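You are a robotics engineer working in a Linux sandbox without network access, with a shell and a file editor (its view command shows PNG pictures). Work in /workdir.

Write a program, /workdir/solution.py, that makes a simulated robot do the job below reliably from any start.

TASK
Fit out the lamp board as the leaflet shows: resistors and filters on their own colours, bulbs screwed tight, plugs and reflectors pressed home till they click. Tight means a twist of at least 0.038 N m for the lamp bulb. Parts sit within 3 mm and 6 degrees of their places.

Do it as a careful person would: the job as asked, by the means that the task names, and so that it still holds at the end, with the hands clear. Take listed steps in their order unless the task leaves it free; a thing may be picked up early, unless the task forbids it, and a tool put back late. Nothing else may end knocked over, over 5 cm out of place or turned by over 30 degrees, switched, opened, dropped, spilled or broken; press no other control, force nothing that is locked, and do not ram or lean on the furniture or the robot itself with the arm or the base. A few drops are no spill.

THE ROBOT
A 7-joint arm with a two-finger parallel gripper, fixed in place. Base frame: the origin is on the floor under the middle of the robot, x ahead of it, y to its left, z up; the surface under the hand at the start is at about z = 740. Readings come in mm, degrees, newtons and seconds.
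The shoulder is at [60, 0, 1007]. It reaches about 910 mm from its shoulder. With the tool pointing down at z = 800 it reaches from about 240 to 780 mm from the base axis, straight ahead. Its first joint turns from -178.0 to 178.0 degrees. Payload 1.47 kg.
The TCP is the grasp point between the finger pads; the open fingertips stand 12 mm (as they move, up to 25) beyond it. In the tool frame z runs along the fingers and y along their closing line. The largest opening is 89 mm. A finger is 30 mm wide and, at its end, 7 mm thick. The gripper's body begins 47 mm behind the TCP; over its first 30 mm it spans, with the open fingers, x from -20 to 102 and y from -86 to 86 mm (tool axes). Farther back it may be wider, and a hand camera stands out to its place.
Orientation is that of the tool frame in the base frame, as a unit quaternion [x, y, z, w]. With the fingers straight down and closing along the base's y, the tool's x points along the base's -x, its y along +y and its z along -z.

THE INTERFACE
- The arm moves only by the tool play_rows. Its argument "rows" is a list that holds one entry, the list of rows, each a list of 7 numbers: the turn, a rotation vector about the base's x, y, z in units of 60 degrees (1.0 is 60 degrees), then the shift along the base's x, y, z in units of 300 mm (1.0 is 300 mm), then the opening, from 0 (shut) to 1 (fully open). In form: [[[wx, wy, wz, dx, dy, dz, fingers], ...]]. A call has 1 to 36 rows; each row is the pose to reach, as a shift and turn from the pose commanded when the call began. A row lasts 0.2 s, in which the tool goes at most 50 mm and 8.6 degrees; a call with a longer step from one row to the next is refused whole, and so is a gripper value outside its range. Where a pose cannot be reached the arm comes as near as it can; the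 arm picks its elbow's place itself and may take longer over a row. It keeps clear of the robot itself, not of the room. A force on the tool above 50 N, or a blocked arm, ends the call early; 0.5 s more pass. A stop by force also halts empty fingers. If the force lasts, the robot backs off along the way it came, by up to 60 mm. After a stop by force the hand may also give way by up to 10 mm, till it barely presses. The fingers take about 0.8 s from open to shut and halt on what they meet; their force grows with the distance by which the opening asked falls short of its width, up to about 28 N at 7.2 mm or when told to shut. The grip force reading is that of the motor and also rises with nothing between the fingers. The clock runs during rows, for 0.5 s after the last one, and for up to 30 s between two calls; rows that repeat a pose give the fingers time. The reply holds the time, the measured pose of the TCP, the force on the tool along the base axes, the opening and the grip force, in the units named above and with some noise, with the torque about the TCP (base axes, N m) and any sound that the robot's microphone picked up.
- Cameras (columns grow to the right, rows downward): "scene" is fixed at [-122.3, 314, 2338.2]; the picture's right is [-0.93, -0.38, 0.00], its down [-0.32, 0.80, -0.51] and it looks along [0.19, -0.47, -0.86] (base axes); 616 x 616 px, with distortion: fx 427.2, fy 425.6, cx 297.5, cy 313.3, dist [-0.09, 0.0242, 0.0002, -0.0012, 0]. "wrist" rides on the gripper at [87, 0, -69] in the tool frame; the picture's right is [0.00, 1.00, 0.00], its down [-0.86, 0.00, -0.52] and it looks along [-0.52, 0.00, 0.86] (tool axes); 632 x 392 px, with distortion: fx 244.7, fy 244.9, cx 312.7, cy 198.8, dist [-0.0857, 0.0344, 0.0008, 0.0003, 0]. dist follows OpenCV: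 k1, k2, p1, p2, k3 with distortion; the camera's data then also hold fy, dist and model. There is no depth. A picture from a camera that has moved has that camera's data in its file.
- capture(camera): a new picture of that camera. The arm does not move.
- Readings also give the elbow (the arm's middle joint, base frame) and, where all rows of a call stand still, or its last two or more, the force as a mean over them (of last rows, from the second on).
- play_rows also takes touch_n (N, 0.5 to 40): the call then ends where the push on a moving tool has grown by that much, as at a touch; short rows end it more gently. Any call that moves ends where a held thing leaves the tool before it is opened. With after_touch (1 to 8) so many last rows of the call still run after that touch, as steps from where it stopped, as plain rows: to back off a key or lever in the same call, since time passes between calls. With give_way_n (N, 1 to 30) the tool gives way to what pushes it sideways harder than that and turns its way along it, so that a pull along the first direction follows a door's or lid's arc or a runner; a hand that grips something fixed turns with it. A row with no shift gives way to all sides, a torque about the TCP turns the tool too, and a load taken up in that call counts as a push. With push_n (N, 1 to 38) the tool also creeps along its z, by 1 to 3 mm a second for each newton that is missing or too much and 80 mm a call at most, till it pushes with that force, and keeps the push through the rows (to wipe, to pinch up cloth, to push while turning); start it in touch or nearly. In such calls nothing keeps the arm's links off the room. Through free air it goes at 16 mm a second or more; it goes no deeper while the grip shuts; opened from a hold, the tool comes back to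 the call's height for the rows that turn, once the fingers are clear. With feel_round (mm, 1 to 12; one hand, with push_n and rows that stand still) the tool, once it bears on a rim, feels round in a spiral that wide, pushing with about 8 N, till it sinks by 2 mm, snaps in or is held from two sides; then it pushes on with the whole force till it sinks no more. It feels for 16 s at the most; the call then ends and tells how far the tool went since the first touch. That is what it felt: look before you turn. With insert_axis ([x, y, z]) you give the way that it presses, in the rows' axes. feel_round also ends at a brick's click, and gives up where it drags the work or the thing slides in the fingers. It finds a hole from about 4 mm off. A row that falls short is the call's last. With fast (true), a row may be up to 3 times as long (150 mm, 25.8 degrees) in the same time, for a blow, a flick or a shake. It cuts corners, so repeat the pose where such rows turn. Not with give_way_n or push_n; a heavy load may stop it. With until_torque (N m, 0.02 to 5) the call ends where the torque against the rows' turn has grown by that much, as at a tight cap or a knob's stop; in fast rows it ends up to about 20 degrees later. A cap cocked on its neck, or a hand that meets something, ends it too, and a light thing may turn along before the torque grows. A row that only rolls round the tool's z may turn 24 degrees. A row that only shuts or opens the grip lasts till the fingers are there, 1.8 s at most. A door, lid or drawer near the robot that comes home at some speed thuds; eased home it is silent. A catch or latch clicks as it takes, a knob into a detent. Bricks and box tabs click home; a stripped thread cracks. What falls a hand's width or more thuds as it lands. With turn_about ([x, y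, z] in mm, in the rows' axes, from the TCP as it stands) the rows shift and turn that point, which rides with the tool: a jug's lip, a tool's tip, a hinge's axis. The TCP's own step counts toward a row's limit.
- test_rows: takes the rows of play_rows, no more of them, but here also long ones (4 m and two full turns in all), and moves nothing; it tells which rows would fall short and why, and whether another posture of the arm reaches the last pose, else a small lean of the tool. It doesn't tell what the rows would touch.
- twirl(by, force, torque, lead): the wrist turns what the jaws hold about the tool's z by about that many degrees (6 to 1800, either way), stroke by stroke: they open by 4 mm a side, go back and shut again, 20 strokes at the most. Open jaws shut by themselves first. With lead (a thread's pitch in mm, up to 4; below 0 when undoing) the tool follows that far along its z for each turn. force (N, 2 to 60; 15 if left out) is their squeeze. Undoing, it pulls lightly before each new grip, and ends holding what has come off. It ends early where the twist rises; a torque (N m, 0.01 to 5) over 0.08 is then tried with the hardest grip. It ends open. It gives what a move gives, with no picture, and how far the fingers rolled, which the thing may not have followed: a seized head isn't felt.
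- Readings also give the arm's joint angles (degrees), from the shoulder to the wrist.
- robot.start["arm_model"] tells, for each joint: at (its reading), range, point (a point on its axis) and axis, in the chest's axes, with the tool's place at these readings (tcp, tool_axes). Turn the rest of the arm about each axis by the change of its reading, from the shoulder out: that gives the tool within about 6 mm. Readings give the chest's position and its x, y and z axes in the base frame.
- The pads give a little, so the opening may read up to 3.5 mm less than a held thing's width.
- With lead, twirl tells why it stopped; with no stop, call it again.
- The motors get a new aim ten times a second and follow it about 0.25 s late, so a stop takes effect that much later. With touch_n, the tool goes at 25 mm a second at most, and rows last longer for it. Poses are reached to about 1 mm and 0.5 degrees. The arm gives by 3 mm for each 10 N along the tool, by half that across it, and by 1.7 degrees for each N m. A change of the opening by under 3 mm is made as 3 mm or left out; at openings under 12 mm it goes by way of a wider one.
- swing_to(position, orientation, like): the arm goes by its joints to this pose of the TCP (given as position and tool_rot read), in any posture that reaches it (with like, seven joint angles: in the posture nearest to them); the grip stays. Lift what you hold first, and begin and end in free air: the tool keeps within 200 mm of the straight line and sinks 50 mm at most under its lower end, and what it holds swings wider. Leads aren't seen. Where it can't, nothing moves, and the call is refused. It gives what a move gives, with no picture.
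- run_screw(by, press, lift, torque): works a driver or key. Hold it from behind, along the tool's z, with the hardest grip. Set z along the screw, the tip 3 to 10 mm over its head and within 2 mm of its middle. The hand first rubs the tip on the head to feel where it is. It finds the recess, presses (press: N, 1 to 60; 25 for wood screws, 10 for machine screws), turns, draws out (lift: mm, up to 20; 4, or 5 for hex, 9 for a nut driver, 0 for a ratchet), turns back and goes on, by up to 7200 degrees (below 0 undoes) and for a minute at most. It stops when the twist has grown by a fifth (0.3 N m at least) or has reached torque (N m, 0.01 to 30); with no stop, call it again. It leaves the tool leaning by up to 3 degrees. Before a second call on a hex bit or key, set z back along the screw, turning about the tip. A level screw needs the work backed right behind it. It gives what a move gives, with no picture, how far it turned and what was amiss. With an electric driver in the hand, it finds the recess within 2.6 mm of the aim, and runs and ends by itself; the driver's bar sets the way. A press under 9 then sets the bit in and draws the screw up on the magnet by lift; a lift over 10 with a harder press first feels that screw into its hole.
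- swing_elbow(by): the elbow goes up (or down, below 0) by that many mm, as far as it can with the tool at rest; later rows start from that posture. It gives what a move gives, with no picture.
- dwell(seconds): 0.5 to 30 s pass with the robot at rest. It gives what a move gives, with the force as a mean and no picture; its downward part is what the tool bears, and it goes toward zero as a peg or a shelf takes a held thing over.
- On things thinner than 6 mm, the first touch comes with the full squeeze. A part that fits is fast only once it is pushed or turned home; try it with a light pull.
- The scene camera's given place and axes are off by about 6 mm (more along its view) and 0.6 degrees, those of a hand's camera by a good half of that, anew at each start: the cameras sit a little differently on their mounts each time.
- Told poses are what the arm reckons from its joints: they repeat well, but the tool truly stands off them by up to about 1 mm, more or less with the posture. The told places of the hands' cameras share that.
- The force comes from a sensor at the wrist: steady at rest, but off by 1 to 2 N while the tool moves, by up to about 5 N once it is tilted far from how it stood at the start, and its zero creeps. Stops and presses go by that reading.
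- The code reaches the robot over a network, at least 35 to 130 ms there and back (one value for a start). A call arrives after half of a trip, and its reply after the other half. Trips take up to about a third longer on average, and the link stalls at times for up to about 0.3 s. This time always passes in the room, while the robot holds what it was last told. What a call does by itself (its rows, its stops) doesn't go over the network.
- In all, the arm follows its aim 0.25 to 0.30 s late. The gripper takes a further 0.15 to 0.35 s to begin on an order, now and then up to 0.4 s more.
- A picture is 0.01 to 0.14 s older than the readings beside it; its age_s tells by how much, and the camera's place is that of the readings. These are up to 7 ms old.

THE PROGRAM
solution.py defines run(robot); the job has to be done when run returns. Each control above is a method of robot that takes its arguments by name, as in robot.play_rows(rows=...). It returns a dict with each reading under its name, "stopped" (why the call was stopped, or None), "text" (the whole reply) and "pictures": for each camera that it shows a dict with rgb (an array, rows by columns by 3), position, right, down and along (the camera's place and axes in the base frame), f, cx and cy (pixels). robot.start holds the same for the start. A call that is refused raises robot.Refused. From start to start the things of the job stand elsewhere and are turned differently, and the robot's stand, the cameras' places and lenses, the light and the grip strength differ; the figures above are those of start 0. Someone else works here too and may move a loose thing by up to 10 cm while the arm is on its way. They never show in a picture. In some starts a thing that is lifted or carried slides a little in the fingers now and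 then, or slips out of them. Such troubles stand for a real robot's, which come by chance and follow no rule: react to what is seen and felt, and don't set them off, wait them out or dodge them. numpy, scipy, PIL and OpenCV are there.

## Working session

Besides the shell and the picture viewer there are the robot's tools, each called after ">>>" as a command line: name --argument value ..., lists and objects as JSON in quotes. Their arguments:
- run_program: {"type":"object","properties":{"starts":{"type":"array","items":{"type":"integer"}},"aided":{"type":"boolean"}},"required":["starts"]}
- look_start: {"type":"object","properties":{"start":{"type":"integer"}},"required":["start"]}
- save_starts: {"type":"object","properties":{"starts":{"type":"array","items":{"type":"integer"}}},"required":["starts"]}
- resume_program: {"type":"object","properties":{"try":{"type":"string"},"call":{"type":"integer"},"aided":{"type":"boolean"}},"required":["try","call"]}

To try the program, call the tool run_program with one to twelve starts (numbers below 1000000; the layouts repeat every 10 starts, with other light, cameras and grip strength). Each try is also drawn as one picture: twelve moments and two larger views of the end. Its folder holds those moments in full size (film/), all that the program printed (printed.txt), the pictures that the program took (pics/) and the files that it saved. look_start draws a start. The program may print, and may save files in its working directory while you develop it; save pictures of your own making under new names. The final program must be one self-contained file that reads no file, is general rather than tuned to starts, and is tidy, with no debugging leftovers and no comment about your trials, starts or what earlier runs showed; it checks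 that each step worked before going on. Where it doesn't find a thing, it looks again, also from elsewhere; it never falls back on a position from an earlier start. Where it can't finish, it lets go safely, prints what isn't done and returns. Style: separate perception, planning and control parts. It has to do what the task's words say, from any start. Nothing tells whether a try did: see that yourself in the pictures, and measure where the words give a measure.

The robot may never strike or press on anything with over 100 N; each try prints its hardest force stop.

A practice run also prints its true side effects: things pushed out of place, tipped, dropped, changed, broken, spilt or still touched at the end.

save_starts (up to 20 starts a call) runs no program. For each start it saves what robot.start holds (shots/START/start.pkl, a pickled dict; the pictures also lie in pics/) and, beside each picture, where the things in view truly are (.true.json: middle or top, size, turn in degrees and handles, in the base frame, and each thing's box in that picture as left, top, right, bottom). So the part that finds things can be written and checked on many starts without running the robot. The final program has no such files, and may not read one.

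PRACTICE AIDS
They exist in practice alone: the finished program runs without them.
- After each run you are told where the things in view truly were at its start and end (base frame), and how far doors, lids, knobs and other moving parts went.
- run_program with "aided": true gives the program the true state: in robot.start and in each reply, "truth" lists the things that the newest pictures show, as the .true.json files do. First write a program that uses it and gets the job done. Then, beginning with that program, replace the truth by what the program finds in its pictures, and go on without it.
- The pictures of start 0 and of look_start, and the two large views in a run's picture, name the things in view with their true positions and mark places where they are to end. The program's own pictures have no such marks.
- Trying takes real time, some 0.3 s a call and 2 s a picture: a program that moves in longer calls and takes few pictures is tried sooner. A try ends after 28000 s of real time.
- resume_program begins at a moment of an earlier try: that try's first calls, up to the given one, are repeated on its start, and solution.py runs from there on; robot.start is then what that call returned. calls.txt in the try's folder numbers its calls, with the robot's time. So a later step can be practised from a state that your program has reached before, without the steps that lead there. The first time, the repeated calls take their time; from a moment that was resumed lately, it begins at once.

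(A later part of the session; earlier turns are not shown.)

```bash
cd /workdir/dev; wc -l src/*.py; cat src/60_job.py
```

```text
   113 src/00_head.py
   244 src/10_kit.py
   164 src/20_view.py
   109 src/22_fit.py
   130 src/24_find.py
   277 src/26_parts.py
   163 src/28_askew.py
    72 src/30_kin.py
    70 src/32_relief.py
   270 src/34_plan.py
   153 src/40_arm.py
   398 src/50_bench.py
   272 src/60_job.py
  2435 total


# ======================================================================================
# The job: its steps
# ======================================================================================

TIGHT, THREAD_PITCH = 0.06, 1.8     # N m, with a margin over what the task asks; mm a turn
HARDEST_PRESS, SEATING_PRESS = 42.0, 12.0
MOVES = 10                          # that may be spent on one part


@dataclass(eq=False)
class Place:
    """Where on the board a part belongs."""

    name: str
    kind: Kind
    colour: str
    pose: np.ndarray        # the part's, in the board's frame
    under: "Place" = None   # what has to be fitted before it can be
    part: Thing = None      # the part that is home in it
    fastenings: int = 0     # how often the part now standing in it has been pressed or turned
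    has_caught: bool = False    # whether that part has clicked or come tight

    def takes(self, part):
        return part.kind is self.kind and part.colour == self.colour

    def holds(self, part, board):
        """Whether a part stands in this place, home or not."""
        offset = inverse(board.pose @ self.pose) @ part.pose
        return (np.linalg.norm(offset[:2, 3]) < 3.5 and -4 < offset[2, 3] < 11 and part.tilt < 8
                and (self.kind.round or abs(offset[1, 0]) < 0.15))


def leaflet_steps(lanes):
    """The places of each of the leaflet's steps."""
    steps = [[], [], [], [], []]
    for x, lane in zip(LANES, lanes):
        bulb = Place(f"bulb of the {lane} lamp", BULB, "white", shift(x, LAMP_Y, 26))
        reflector = Place(f"reflector of the {lane} lamp", REFLECTOR, "white", shift(x, LAMP_Y, 26), bulb)
        places = (bulb, reflector, Place(f"{lane} filter", FILTER, lane, shift(x, LAMP_Y, 58.8), reflector),
                  Place(f"{lane} resistor", PLUG, lane, shift(x, RESISTOR_Y, 12.3) @ turn("z", 90)),
                  Place(f"link of the {lane} lamp", PLUG, "black", shift(x, LINK_Y, 12.3) @ turn("z", 90)))
        for step, place in zip(steps, places):
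            step.append(place)
    return steps


class Job:
    def __init__(self, bench):
        self.bench, self.arm = bench, bench.arm
        self.steps = leaflet_steps(COLOURS)
        self.moves = Counter()  # spent on each part

    @property
    def board(self):
        return self.bench.scene.board

    @property
    def undone(self):
        return [place for step in self.steps for place in step if not place.part]

    def work(self):
        if not any(self.attempt(self.bench.take_stock) for _ in range(3)):
            return
        self.steps = leaflet_steps(self.bench.scene.lanes)
        if self.bench.scene.missing:
            self.attempt(self.bench.search, False)
        for _ in range(2):
            for step in self.steps:
                self.do_step(step)
            self.attempt(self.inspect)
            if not self.undone:
                return

    def attempt(self, action, *arguments):
        """Does something, and tells whether it went through. If not, frees the hand."""
        try:
            action(*arguments)
            return True
        except Trouble as trouble:
            self.recover(trouble)
            return False

    def recover(self, trouble):
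        for _ in range(3):
            try:
                return self.bench.recover()
            except Trouble as more:
                trouble = more
        raise trouble

    def do_step(self, step):
        bench, searches = self.bench, 0
        for _ in range(MOVES * len(step)):
            places = [place for place in step if not place.part and (not place.under or place.under.part)]
            parts = [part for part in bench.loose if any(place.takes(part) for place in places)]
            parts = [part for part in parts if self.moves[part] < MOVES]
            if not places or (not parts and searches == 2):
                return
            if not parts:
                searches += 1
                self.attempt(bench.search, searches > 1)
                continue
            part = min(parts, key=self.awkwardness)
            self.moves[part] += 1
            if not self.attempt(self.advance, part, [place for place in places if place.takes(part)]):
                self.attempt(bench.check_on, part)

    def awkwardness(self, part):
        """Parts on the board go first, then near and free ones, as that makes room for the others."""
        crowd = sum(distance(other.pose, part.pose) < 60 for other in self.bench.loose)
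        return (np.linalg.norm(part.position[:2]) + 40 * crowd + 40 * self.moves[part]
                - 900 * covers(self.board, part.position))

    def advance(self, part, places):
        """Makes the one move that brings a part nearest to being fitted."""
        bench, planner = self.bench, self.bench.planner
        if not bench.board_is_known:
            bench.locate_board()
        if not bench.examine(part):
            return
        for place in places:
            if place.holds(part, self.board) and (place.fastenings < 3 or place.has_caught):
                return self.fasten(part, place)
        fit, grips = FITS[part.kind], [grip for grip in part.kind.grips if not grip.cost]
        goals = [(self.board.pose @ shift(0, 0, fit.rest) @ place.pose, 0.0) for place in places]
        is_in_open = bench.scene.is_in_open(part)
        if part.is_askew:
            return self.fetch(part)
        transfer = (part.tilt < 1 or part.match > 0.5 or is_in_open) and planner.transfer(
            part, goals, grips, dearest=12.0 if is_in_open or part.tilt < 1 else 6.0)
        if transfer:
            place = places[int(np.argmin([distance(goal, transfer.goal) for goal, _ in goals]))]
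            bench.pick(part, transfer)
            snaps, place.fastenings = self.arm.snaps, 0
            bench.insert(transfer.put, transfer.goal, fit)
            place.has_caught = self.arm.snaps > snaps
            return self.fasten(part, place)
        if part.kind is PLUG and is_in_open and part.tilt > 1:
            seats = [(moved(seat, fit.rest * UP), 0.0) for seat in bench.scene.seats()
                     if all(distance(seat, other.pose) > 25 for other in bench.scene.parts)]
            transfer = planner.transfer(part, seats, grips)
        if transfer:
            bench.pick(part, transfer)
            bench.insert(transfer.put, transfer.goal, fit)
        else:
            self.fetch(part)

    def fetch(self, part):
        """Brings a part into the open, or else makes room round it."""
        bench, planner = self.bench, self.bench.planner
        transfer = planner.fetch(part, dearest=11.0)
        neighbours = sorted((other for other in bench.loose if distance(other.pose, part.pose) < 120),
                            key=lambda other: distance(other.pose, part.pose))
        for other in neighbours[1:] if not transfer else ():
            if planner.fetch(part, dearest=11.0, ignored=[other]) and planner.fetch(other, dearest=11.0):
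                transfer = bench.examine(other) and planner.fetch(other)
                part = other
                break
        if transfer:
            bench.pick(part, transfer)
            return bench.set_down(transfer.put, transfer.goal)
        small = [other for other in neighbours
                 if other is not part and other.kind in (PLUG, BULB) and distance(other.pose, part.pose) < 50]
        cost, start, end = min(map(planner.push, [part] + small), key=lambda push: push[0])
        if not np.isfinite(cost):
            raise Trouble(f"the {part} cannot be reached")
        bench.push(start, end)
        part.pose = moved(part.pose, (end.pose - start.pose)[:3, 3])

    # ---- fastening ----

    def fasten(self, part, place):
        """Makes a part fast that stands in its place."""
        bench = self.bench
        bench.fitted[part] = inverse(self.board.pose) @ part.pose
        place.fastenings += 1
        try:
            self.arm.open(self.arm.WIDEST)
            bench.locate_board()
            if part.kind is BULB:
                self.screw(part, place)
            elif part.kind is FILTER:
                self.seat(part, place)
            elif not place.has_caught:
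                self.press_home(part, place)
        except Trouble:
            del bench.fitted[part]
            raise
        bench.fitted[part], place.part = place.pose, part
        bench.move_board(self.board.pose)

    def reach_over(self, part, tip_height, gap):
        """Brings the fingers over a fitted part, and gives the tool's pose with their tips at that height."""
        stance = self.bench.planner.stance_over(part, tip_height, gap, self.arm.stance.joints)
        if not stance:
            raise Trouble(f"there is no room over the {part}")
        self.arm.open(gap)
        self.bench.travel(stance, lift=30)
        self.arm.settle(moved(stance.pose, 30 * UP))
        return stance.pose

    def touch_top(self, part, place, gap):
        """Sets the fingertips on a part, and gives the height that the TCP would have if it were home."""
        pose = self.reach_over(part, part.kind.body[:, 2].max(), gap)
        home = pose[2, 3] + (self.board.pose @ place.pose - part.pose)[2, 3]
        touched = self.arm.feel(moved(pose, (home - 5 - pose[2, 3]) * UP), gentle=pose[2, 3] - home + 10)
        if not touched or not -2.5 < self.arm.pose[2, 3] - home < FITS[part.kind].rest + 4.5:
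            raise Trouble(f"the {part} does not stand in its place")
        return home

    def screw(self, part, place):
        arm = self.arm
        if arm.feel(self.reach_over(part, -5.0, 28)):
            raise Trouble("the fingers met the bulb")
        place.has_caught = any(arm.twirl(TIGHT, THREAD_PITCH) for _ in range(3))
        arm.open(30)
        arm.rise(HOVER)
        self.bench.board_is_known = False
        home = self.touch_top(part, place, 0)
        if not place.has_caught or arm.pose[2, 3] > home + 2:
            raise Trouble("the bulb did not screw home")
        arm.rise(HOVER)

    def seat(self, part, place):
        home = self.touch_top(part, place, 0)
        lowest = self.arm.press(SEATING_PRESS, home - 2)
        if lowest > home + 1.0:
            lowest = self.arm.press(2 * SEATING_PRESS, home - 2)
        if lowest > home + 2.0:
            raise Trouble(f"the {part} does not sit on its reflector")
        self.arm.rise(HOVER)

    def press_home(self, part, place):
        """Presses till the click. On a later try, a part that is as deep as it goes needs none."""
        arm, snaps = self.arm, self.arm.snaps
        home = self.touch_top(part, place, 24 if part.kind is REFLECTOR else 0)
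        lowest = arm.press(HARDEST_PRESS, home - 2)
        place.has_caught = arm.snaps > snaps
        if not place.has_caught and (place.fastenings < 3 or lowest > home + 0.8):
            raise Trouble(f"the {part} did not click home")
        arm.rise(HOVER)

    # ---- checking ----

    def inspect(self):
        """Looks the board over, and reopens each place whose part should show in it and does not."""
        bench = self.bench

        def shows(place, views):
            fit = fit_body(views, place.part, bench.scene.others(place.part))
            return fit.match > LEAST_MATCH and place.holds(fit, self.board)

        self.arm.open(self.arm.WIDEST)
        views = bench.locate_board(count=4)
        for place in itertools.chain(*self.steps):
            if place.part and place.kind in (FILTER, PLUG) and not shows(place, views):
                if not shows(place, bench.views_of(place.part, 170, count=3)):
                    del bench.fitted[place.part]
                    place.part, place.fastenings, place.has_caught = None, 0, False


def run(robot):
    job = Job(Bench(Arm(robot)))
    try:
        job.work()
    except Trouble as trouble:
        print("Stopped:", trouble)
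    job.bench.withdraw()
    for place in job.undone:
        print("Not done:", place.name)
```

```bash
cd /workdir/dev; cat src/40_arm.py
```

```text
# ======================================================================================
# Control
# ======================================================================================

class Trouble(Exception):
    """A step has not gone as planned."""


class Arm:
    """The robot's controls, in poses."""

    WIDEST = 89.0
    STIFFNESS = 1.6         # N for each mm that a blocked tool is told to go down

    def __init__(self, robot):
        self.robot, self.reading = robot, robot.start
        self.kinematics, self.eye = Kinematics(robot.start), Eye()
        self.opening = robot.start["finger_gap"]
        self.snaps = 0          # how many have been heard

    @property
    def pose(self):
        return frame(self.reading["position"], Rotation.from_quat(self.reading["tool_rot"]).as_matrix())

    @property
    def stance(self):
        return Stance(self.pose, np.array(self.reading["joint angles"], float), self.gap)

    @property
    def gap(self):
        return float(self.reading["finger_gap"])

    @property
    def force(self):
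        return np.array(self.reading.get("mean force", self.reading["contact_force"]), float)

    def call(self, control, **arguments):
        """Works one of the robot's controls, and tells why it ended early, if it did."""
        try:
            self.reading = control(**arguments)
        except self.robot.Refused as refusal:
            raise Trouble(str(refusal)) from refusal
        self.snaps += any(sound in str(self.reading.get("heard")) for sound in ("snap", "click"))
        return self.reading["stopped"]

    def look(self):
        return View(self.robot.capture(camera="wrist")["pictures"]["wrist"], self.gap, self.eye)

    def swing(self, stance):
        """Goes by the joints; for high and free air only."""
        stopped = self.call(self.robot.swing_to, position=stance.pose[:3, 3].tolist(),
                            orientation=Rotation.from_matrix(stance.pose[:3, :3]).as_quat().tolist(),
                            like=stance.joints.tolist())
        if stopped:
            raise Trouble(stopped)

    @property
    def is_contorted(self):
        """Whether the arm has drifted into another posture than the plans take it to have."""
        return abs(self.stance.joints[2]) > 62

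    def raise_elbow(self):
        """Brings an elbow that has drifted aside back up, where the plans have it."""
        if abs(self.stance.joints[2]) > 32:
            self.call(self.robot.swing_elbow, by=150)

    def play(self, poses, **options):
        """Plays one row for each pose, and tells why that ended early, if it did."""
        start, fingers = self.pose, float(np.clip(self.opening / self.WIDEST, 0, 1))
        rows = [[*(turn_between(start, pose) / 60).tolist(), *((pose - start)[:3, 3] / 300).tolist(), fingers]
                for pose in poses]
        return self.call(self.robot.play_rows, rows=[rows], **options)

    def rows(self, waypoints, stride):
        """Poses through the waypoints, no further apart than a row may go."""
        poses = [self.pose]
        for waypoint in waypoints:
            steps = max(distance(poses[-1], waypoint) / stride, np.linalg.norm(turn_between(poses[-1], waypoint)) / 7.5)
            poses += between(poses[-1], waypoint, int(steps) + 1)
        return poses[1:]

    def follow(self, waypoints):
        """Goes through the waypoints in free air."""
        poses = self.rows(waypoints, 35.0)
        while poses:
            turns = np.array([np.linalg.norm(turn_between(self.pose, pose)) for pose in poses[:30]])
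            count = int(np.cumprod(turns < 160).sum())
            stopped = self.play(self.rows(poses[:count], 42.0)[:36])
            if stopped:
                raise Trouble(stopped)
            poses = poses[count:]

    def settle(self, pose, within=0.4):
        """Goes to a pose close by as exactly as the arm can."""
        for _ in range(3):
            if distance(self.pose, pose) < within and np.linalg.norm(turn_between(self.pose, pose)) < 0.4:
                break
            self.follow([pose, pose])

    def rise(self, height):
        self.follow([moved(self.pose, height * UP)])

    def feel(self, pose, gentle=8.0, touch=3.0):
        """Goes straight towards a pose, the last stretch slowly, and tells whether it touched on the way."""
        length = distance(self.pose, pose)
        slow = moved(pose, (self.pose - pose)[:3, 3] * min(gentle / max(length, 0.1), 1))
        poses = self.rows([slow], max(5.0, length / 12)) + between(slow, pose, int(min(gentle, length, 28) / 1.3) + 1)
        stopped = self.play(poses, touch_n=touch)
        if stopped and "as much as was asked" not in stopped:
            raise Trouble(stopped)
        if not stopped and distance(self.pose, pose) > 4:
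            raise Trouble("the arm fell short")
        return bool(stopped)

    def open(self, gap):
        """Sets the opening of the fingers and waits for them."""
        if abs(gap - self.opening) > 0.5:
            self.opening = min(gap, self.WIDEST)
            self.play([self.pose] * 3)

    def press(self, most, lowest):
        """Presses down from a touch till something snaps, the push is at its most or the TCP at its lowest.

        The arm would bow outwards under the load, so each step gives way to the sideways force.
        It stops where the tool wanders, as it does on a thing that it is about to slide off.
        Then it eases off, and gives the lowest height that the TCP had.
        """
        self.play([self.pose] * 3)
        start, rest, snaps, total = self.pose, self.force, self.snaps, np.zeros(3)
        outwards = unit(start[:3, 3] * (1, 1, 0))
        for _ in range(24):
            push, wander = self.force - rest, np.linalg.norm((self.pose - start)[:2, 3])
            if self.snaps > snaps or push[2] > most - 0.5 or self.pose[2, 3] < lowest or wander > 2.5:
                break
            depth = min(np.clip(most / 8, 1.0, 3.0), (most + 1 - push[2]) / self.STIFFNESS)
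            step = 0.35 * push * (1, 1, 0) - depth * (UP + 0.25 * outwards * (push[2] > 2))
            total += step
            if self.play(between(self.pose, moved(self.pose, step), 2) + [moved(self.pose, step)] * 2):
                return self.pose[2, 3]
        reached = self.pose
        if np.any(total):
            self.play(between(reached, moved(reached, (reached - start)[:3, 3] - total), 3))
        return reached[2, 3]

    def twirl(self, torque, lead):
        """Screws in what stands between the fingers, and tells whether it came tight."""
        stopped = self.call(self.robot.twirl, by=720, force=15, torque=torque, lead=lead)
        self.opening = self.gap
        if stopped and "rose to the torque" not in stopped:
            raise Trouble(stopped)
        return bool(stopped)
```

```bash
cd /workdir/dev; cat src/50_bench.py
```

```text
# ======================================================================================
# The job: looking and handling
# ======================================================================================

NOMINAL_TABLE = 740.0
# Places of the camera, each with the hand's lean, that together show the table within reach.
SURVEY = [(470, 0, 1050, 25), (450, -300, 1050, 25), (660, -330, 1020, 31), (640, 0, 1040, 15),
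          (660, 330, 1020, 31), (450, 300, 1050, 25)]
FREE_AIR = (450.0, 0.0, 990.0)
HOVER = 45.0


@dataclass
class Held:
    part: Thing
    pose: np.ndarray        # in the tool frame
    grip: Grip
    gap: float              # the opening that it was taken with


@dataclass(frozen=True)
class Fit:
    """How a kind of part goes into its place."""

    lead: float             # how far it goes in while it is held
    sure: float             # the depth that shows it to be in
    push: float             # the force for that
    rest: float             # how far it then has to go till it is home
    aside: float = 0.0      # where to feel the height of the mouth first, if that is needed


FITS = {BULB: Fit(6.0, 3.4, 5.0, 4.1, aside=8.0), REFLECTOR: Fit(10.0, 6.0, 6.0, 2.0),
        FILTER: Fit(6.8, 3.5, 7.0, 0.0), PLUG: Fit(7.5, 3.5, 13.0, 5.5, aside=6.0)}


class Bench:
    """The arm at the table: keeps the scene up to date, and moves parts about in it."""

    def __init__(self, arm):
        self.arm, self.kinematics = arm, arm.kinematics
        self.scene = self.planner = None
        self.held = None
        self.fitted = {}            # parts on the board, with their poses in the board's frame
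        self.board_is_known = True
        self.alarms = []            # places from which a part has seemed to be gone at a glance

    # ---- moving ----

    def travel(self, stance, lift=0.0):
        """Goes over everything to a stance, or to a height above it."""
        end = Stance(moved(stance.pose, lift * UP), stance.joints)
        points, least_height, left_out = whole_skin(round(self.arm.gap)), self.scene.table + 105, []
        if self.held:
            points = np.vstack([points, apply(self.held.pose, self.held.part.kind.corners)])
            least_height, left_out = self.scene.table + 42, [self.held.part]
        self.arm.raise_elbow()
        if self.arm.is_contorted and not self.held:
            self.retire()
            self.swing_to_lookout(*SURVEY[0])
        self.arm.follow(self.planner.path(self.arm.stance, end, Relief(self.scene, *left_out), points, least_height))

    def retire(self):
        """Goes straight up, and then to the free air before the kit."""
        self.arm.rise(max(self.scene.table + 190 - self.arm.pose[2, 3], 0))
        self.arm.follow([frame(FREE_AIR, self.arm.pose[:3, :3])])

    def swing_to_lookout(self, x, y, z, lean):
        """Brings the camera to a place high over the table, with the elbow up."""
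        pose = camera_pose((x, y, z), self.kinematics.azimuth((x, y)), lean) @ inverse(CAMERA_MOUNT)
        try:
            self.arm.swing(Stance(pose, self.kinematics.solve(pose)[0][0]))
        except Trouble:
            self.arm.follow([moved(self.arm.pose, max(z - self.arm.pose[2, 3], 0) * UP), pose])

    # ---- looking ----

    def survey(self):
        """Pictures of the whole table, from high up."""
        if self.scene:
            self.retire()
        self.arm.open(self.arm.WIDEST)
        views = []
        for lookout in SURVEY:
            self.swing_to_lookout(*lookout)
            views.append(self.arm.look())
        return views

    def views_of(self, thing, reach, count=2, slants=(0, 18, 32)):
        """Pictures of a thing from near by."""
        is_marked = thing.kind.marks is not None and not thing.is_askew
        spots = apply(thing.pose, thing.kind.marks[:, :3] if is_marked else thing.kind.body)
        views, others = [], self.scene.others(thing)
        for stance in self.planner.viewpoints(spots, others, self.arm.stance.joints, reach, count, slants):
            self.travel(stance)
            views.append(self.arm.look())
        if not views:
            raise Trouble(f"the {thing} cannot be looked at")
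        return views

    def read_scene(self, views, table):
        board = find_board(views, table)
        self.arm.eye.white = paper_white(views, board)
        calibrate(views, board, [])
        furniture = [board, *find_racks(views, table, board)]
        leaflet = find_leaflet(views, table, furniture)
        self.scene = Scene(table, board, lane_colours(views, board), *furniture[1:], leaflet,
                           clutter_votes(views, table, furniture + [leaflet]))
        self.scene.parts = find_parts(views, KIT, self.scene, furniture, self.scene.open_ground())
        self.planner = Planner(self.kinematics, self.scene)

    def feel_table(self):
        """The height of the table, felt with the fingertips on a bare place."""
        self.arm.open(24)
        poses = np.array([shift(x, y, self.scene.table + finger_reach(24)) @ hand_turn(0)
                          for x in (400, 360) for y in (0, -100, 100, -200, 200)])
        pose = poses[Relief(self.scene).lift(poses, whole_skin(60), 20).round().argmin()]
        self.travel(Stance(pose, self.kinematics.solve(pose)[0][0]), lift=25)
        if not self.arm.feel(moved(pose, -20 * UP), gentle=26):
            raise Trouble("the table was not felt")
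        self.arm.rise(3)
        self.arm.feel(moved(self.arm.pose, -6 * UP))
        return self.arm.pose[2, 3] - finger_reach(self.arm.gap)

    def take_stock(self):
        """Finds everything, and learns how the camera sits on the hand."""
        views = self.survey()
        self.read_scene(views, NOMINAL_TABLE)
        table = self.feel_table()
        self.arm.open(self.arm.WIDEST)
        self.read_scene(views + self.views_of(self.scene.board, 220, count=4), table)

    @property
    def loose(self):
        return [part for part in self.scene.parts if part not in self.fitted]

    def move_board(self, pose):
        self.scene.board.pose = pose
        for part, place in self.fitted.items():
            part.pose = pose @ place

    def in_view(self):
        """All that may hide something, with a held part where it is now."""
        if self.held:
            self.held.part.pose = self.arm.pose @ self.held.pose
        return self.scene.others()

    def locate_board(self, count=2):
        """Measures the board's pose afresh, and gives the pictures."""
        board = self.scene.board
        for _ in range(3):
            views = self.views_of(board, 230, count)
            others = self.scene.others(board, *self.loose)
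            fit = refine(views, board, others, reaches=(4.5, 4.5, 3.0, 2.2))
            if fit.match < 0.5:
                fit = max(fit, find_board(views, self.scene.table), key=lambda fit: fit.match)
            shifted = distance(fit.pose, board.pose)
            if fit.match > 0.35:
                self.move_board(fit.pose)
            if fit.match > 0.35 and shifted < 15:
                self.board_is_known = True
                return views
        raise Trouble("the board was not found")

    def track_furniture(self, views):
        """Follows the racks, and notes whether the board has moved, where the views show them well."""
        scene = self.scene
        for thing in scene.furniture:
            find = outline_sightings if thing.kind is BULB_RACK else None
            fit = refine(views, thing, scene.others(thing), reaches=(4.5, 4.5, 3.0, 2.2), find=find)
            if fit.match > 0.55 and thing is not scene.board:
                thing.pose = fit.pose
            elif fit.match > 0.55 and distance(fit.pose, thing.pose) > 3:
                self.move_board(fit.pose)
                self.board_is_known = False
        scene.votes = scene.votes + clutter_votes(views, scene.table, scene.others() + [scene.leaflet])

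    def find_missing(self, views, ground):
        scene = self.scene
        scene.parts += find_parts(views, scene.missing, scene, scene.others(), ground)

    def refit(self, part, views, is_thorough):
        """A part's best pose in the views. One that stands raised over the board keeps its height."""
        others = self.scene.others(part)
        fit = fit_body(views, part, others)
        is_raised = (part.tilt < 1 and covers(self.scene.board, part.position)
                     and apply(part.pose, part.kind.body)[:, 2].min() > self.scene.board.position[2] + 8)
        if fit.match > 0.4 and (is_raised or not is_thorough):
            return fit
        return fit_any_way(views, part, self.scene, others)

    def look_over(self, part):
        """Looks closely at a loose part and round it. What is not where it was thought to be is struck off."""
        scene, spot = self.scene, part.position
        self.arm.open(self.arm.WIDEST)
        views = self.views_of(part, 190)
        self.track_furniture(views)
        own = self.refit(part, views, is_thorough=True)
        if own.is_askew or own.match < (0.75 if part.kind is FILTER else LEAST_MATCH + 0.1):
            part.pose = own.pose if own.match > LEAST_MATCH else part.pose
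            with suppress(Trouble):
                views += self.views_of(part, 180, count=4, slants=(25, 42) if part.kind is PLUG else (42,))
            own = self.refit(part, views, is_thorough=True)
        for near in sorted(self.loose, key=lambda other: distance(other.pose, part.pose)):
            if near is not part and (np.linalg.norm(near.position - spot) > 110
                                     or len(best_views(views, near.position, scene.others(near), 2)) < 2):
                continue
            fit = own if near is part else self.refit(near, views, is_thorough=False)
            if fit.match - scene.doubt(fit) > LEAST_MATCH:
                near.pose, near.match = fit.pose, fit.match
            elif near is part or fit.match < LEAST_MATCH / 2:
                scene.parts.remove(near)
                scene.doubts.append(near.position)
        nearby = np.linalg.norm((MAP.points(0) - spot)[..., :2], axis=-1) < 150
        self.find_missing(views, scene.open_ground() & nearby)

    def examine(self, part):
        """Looks a part over, searches for what has gone astray, and tells whether the part is there."""
        count = len(self.scene.parts)
        self.look_over(part)
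        if len(self.scene.parts) < count:
            self.search(is_thorough=False)
        return part in self.scene.parts

    def check_on(self, part):
        """Finds out what has become of a part."""
        self.arm.open(self.arm.WIDEST)
        self.locate_board()
        if part in self.loose:
            self.examine(part)

    def search(self, is_thorough):
        """Looks the table over for the parts that are missing."""
        scene = self.scene
        views = self.survey() + self.locate_board(count=3)
        scene.plug_rack.pose, scene.bulb_rack.pose = (rack.pose for rack in find_racks(views, scene.table, scene.board))
        for x, y in itertools.product((420, 600, 760), (-400, -200, 0, 200, 400)) if is_thorough else ():
            with suppress(Trouble):
                views += self.views_of(Thing(BULB, "white", shift(x, y, scene.table + 30)), 230, count=1)
        self.track_furniture(views)
        for part in self.loose:
            others = scene.others(part)
            if fit_body(best_views(views, part.position, others, 3) or views, part, others).match < LEAST_MATCH / 2:
                scene.parts.remove(part)
        self.find_missing(views, scene.open_ground())
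        for wanted in dict.fromkeys(scene.missing):
            for guess in find_askew(views, *wanted, scene)[:3]:
                if wanted in scene.missing and not any(overlap(guess, part) for part in scene.parts):
                    scene.parts.append(guess)
                    self.look_over(guess)

    def has_moved(self, thing):
        """Whether one picture from here shows that a thing is no longer where it was seen."""
        view, others = self.arm.look(), [other for other in self.in_view() if other is not thing]
        if thing.is_askew or len(sightings([view], thing, others, 2.5)[0]) < 20:
            return False
        fit = refine([view], thing, others)
        return fit.match < 0.25 or distance(fit.pose, thing.pose) > 4

    # ---- handling ----

    @property
    def is_holding(self):
        return self.held is not None and self.arm.gap > self.held.grip.least - 4.5

    def check_hold(self):
        if not self.is_holding:
            raise Trouble(f"the {self.held.part} is not in the fingers")

    def pick(self, part, transfer):
        """Takes a part up."""
        arm, grip, pose = self.arm, transfer.grip, transfer.pick.pose
        arm.open(transfer.pick.gap)
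        self.travel(transfer.pick, lift=HOVER)
        arm.settle(moved(pose, HOVER * UP))
        if all(distance(part.pose, alarm) > 10 for alarm in self.alarms) and self.has_moved(part):
            self.alarms.append(part.pose)
            raise Trouble(f"the {part} has moved")
        self.planner.failures.append(pose)
        tips = np.vstack(finger_pieces(arm.gap)[:2])
        clearance = apply(pose, tips)[:, 2].min() - self.scene.table
        touched = arm.feel(moved(pose, -(clearance + 2.5) * UP) if clearance < 3 else pose)
        if touched and arm.pose[2, 3] > pose[2, 3] + 1.5:
            raise Trouble(f"the fingers met something over the {part}")
        lying = pose @ transfer.hold
        if touched:
            lying = moved(lying, (apply(arm.pose, tips)[:, 2].min() - self.scene.table) * UP)
            arm.rise(1.0 + finger_reach(grip.least) - finger_reach(arm.gap))
        arm.open(grip.least - 9)
        self.held = Held(part, inverse(arm.pose) @ lying, grip, transfer.pick.gap)
        self.held.pose[1, 3] = transfer.hold[1, 3]
        if not self.is_holding:
            self.held = None
            self.scene.doubts.append(part.position)
            arm.open(transfer.pick.gap)
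            raise Trouble(f"the fingers shut beside the {part}")
        arm.follow(between(arm.pose, moved(arm.pose, 24 * UP), 3))
        self.check_hold()
        self.planner.failures.pop()

    def carry(self, goal, joints, lift):
        """Brings the held part to a height over a goal, and gives the tool's pose at that goal."""
        stance = Stance(goal @ inverse(self.held.pose), joints)
        self.travel(stance, lift)
        self.check_hold()
        return stance.pose

    def release(self, gap):
        self.in_view()
        self.held = None
        self.arm.open(gap)

    def set_down(self, put, goal):
        """Lowers the held part onto the table."""
        pose = self.carry(goal, put.joints, lift=25)
        self.arm.feel(moved(pose, -8 * UP), gentle=16)
        self.release(max(put.gap, self.arm.gap + 12))
        self.arm.rise(HOVER)

    def insert(self, put, goal, fit):
        """Feels the held part into its hole, as far as it can go while held, and lets go."""
        arm = self.arm
        pose = self.carry(goal, put.joints, lift=HOVER)
        if covers(self.scene.board, goal[:3, 3]) and self.has_moved(self.scene.board):
            before = self.scene.board.pose
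            self.locate_board()
            goal = self.scene.board.pose @ inverse(before) @ goal
            if distance(before, self.scene.board.pose) > 8:
                raise Trouble("the board has moved")
            pose = self.carry(goal, put.joints, lift=HOVER)
        mouth = nominal = pose[2, 3] + fit.lead

        def touch(offset):
            """The height at which the part bears, this far aside of its goal."""
            aim = moved(pose, goal[:3, :3] @ (*offset, 0))
            over = moved(aim, (max(mouth + 3.5, arm.pose[2, 3]) - aim[2, 3]) * UP)
            arm.follow([moved(arm.pose, (over - arm.pose)[2, 3] * UP), over])
            arm.settle(over)
            arm.feel(moved(aim, (mouth - nominal - 3) * UP), gentle=fit.lead + 10)
            self.check_hold()
            if arm.pose[2, 3] > nominal + 9:
                raise Trouble(f"the {self.held.part} met something over its place")
            return arm.pose[2, 3]

        if fit.aside:
            mouth = touch((0, fit.aside))
        offsets, heights = [(0, 0), *circle(1.8, 6)[:, :2], *circle(3.5, 12)[:, :2]], []
        for offset in offsets:
            heights.append(touch(offset))
            mouth = max(mouth, heights[-1])
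            if mouth - heights[-1] < fit.sure <= mouth - min(heights):
                touch(offsets[int(np.argmin(heights))])
            if mouth - arm.pose[2, 3] > 0.8:
                arm.press(fit.push, mouth - fit.lead)
            if mouth - arm.pose[2, 3] >= fit.sure:
                part, sunk = self.held.part, mouth - arm.pose[2, 3]
                self.release(put.gap)
                part.pose = moved(goal, (fit.lead - sunk) * UP)
                arm.rise(HOVER)
                return
        raise Trouble(f"the {self.held.part} did not go into its place")

    def push(self, start, end):
        """Pushes along the table with shut fingers."""
        self.planner.failures.append(start.pose)
        self.arm.open(0)
        self.travel(start, lift=HOVER)
        self.arm.settle(moved(start.pose, HOVER * UP))
        if not self.arm.feel(start.pose):
            self.arm.feel(end.pose, gentle=0, touch=8.0)
        self.arm.rise(HOVER)

    def recover(self):
        """After trouble: gets the hand empty and into free air."""
        arm, held = self.arm, self.held
        if held and not self.is_holding:
            self.release(max(held.gap, arm.opening))
            held.part.pose = frame(self.scene.floor(held.part.position) + 8 * UP) @ turn("x", 90)
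        arm.play(arm.rows([moved(arm.pose, 30 * UP)], 10))
        if self.held:
            self.in_view()
            put = self.planner.best_put(held.part.kind, held.grip, held.pose[None], np.zeros(1),
                                        self.planner.lay_bys(held.part), Relief(self.scene, held.part))
            if not put:
                raise Trouble(f"there is no room to put the {held.part} down")
            self.set_down(*put[1:3])
        self.board_is_known = False

    def withdraw(self):
        """Ends with an empty hand, high and clear of everything."""
        with suppress(Trouble):
            self.recover()
        with suppress(Trouble):
            if self.held:
                self.arm.feel(moved(self.arm.pose, -150 * UP))
                self.release(self.arm.gap + 12)
            self.arm.rise(max(NOMINAL_TABLE + 230 - self.arm.pose[2, 3], 0))
```

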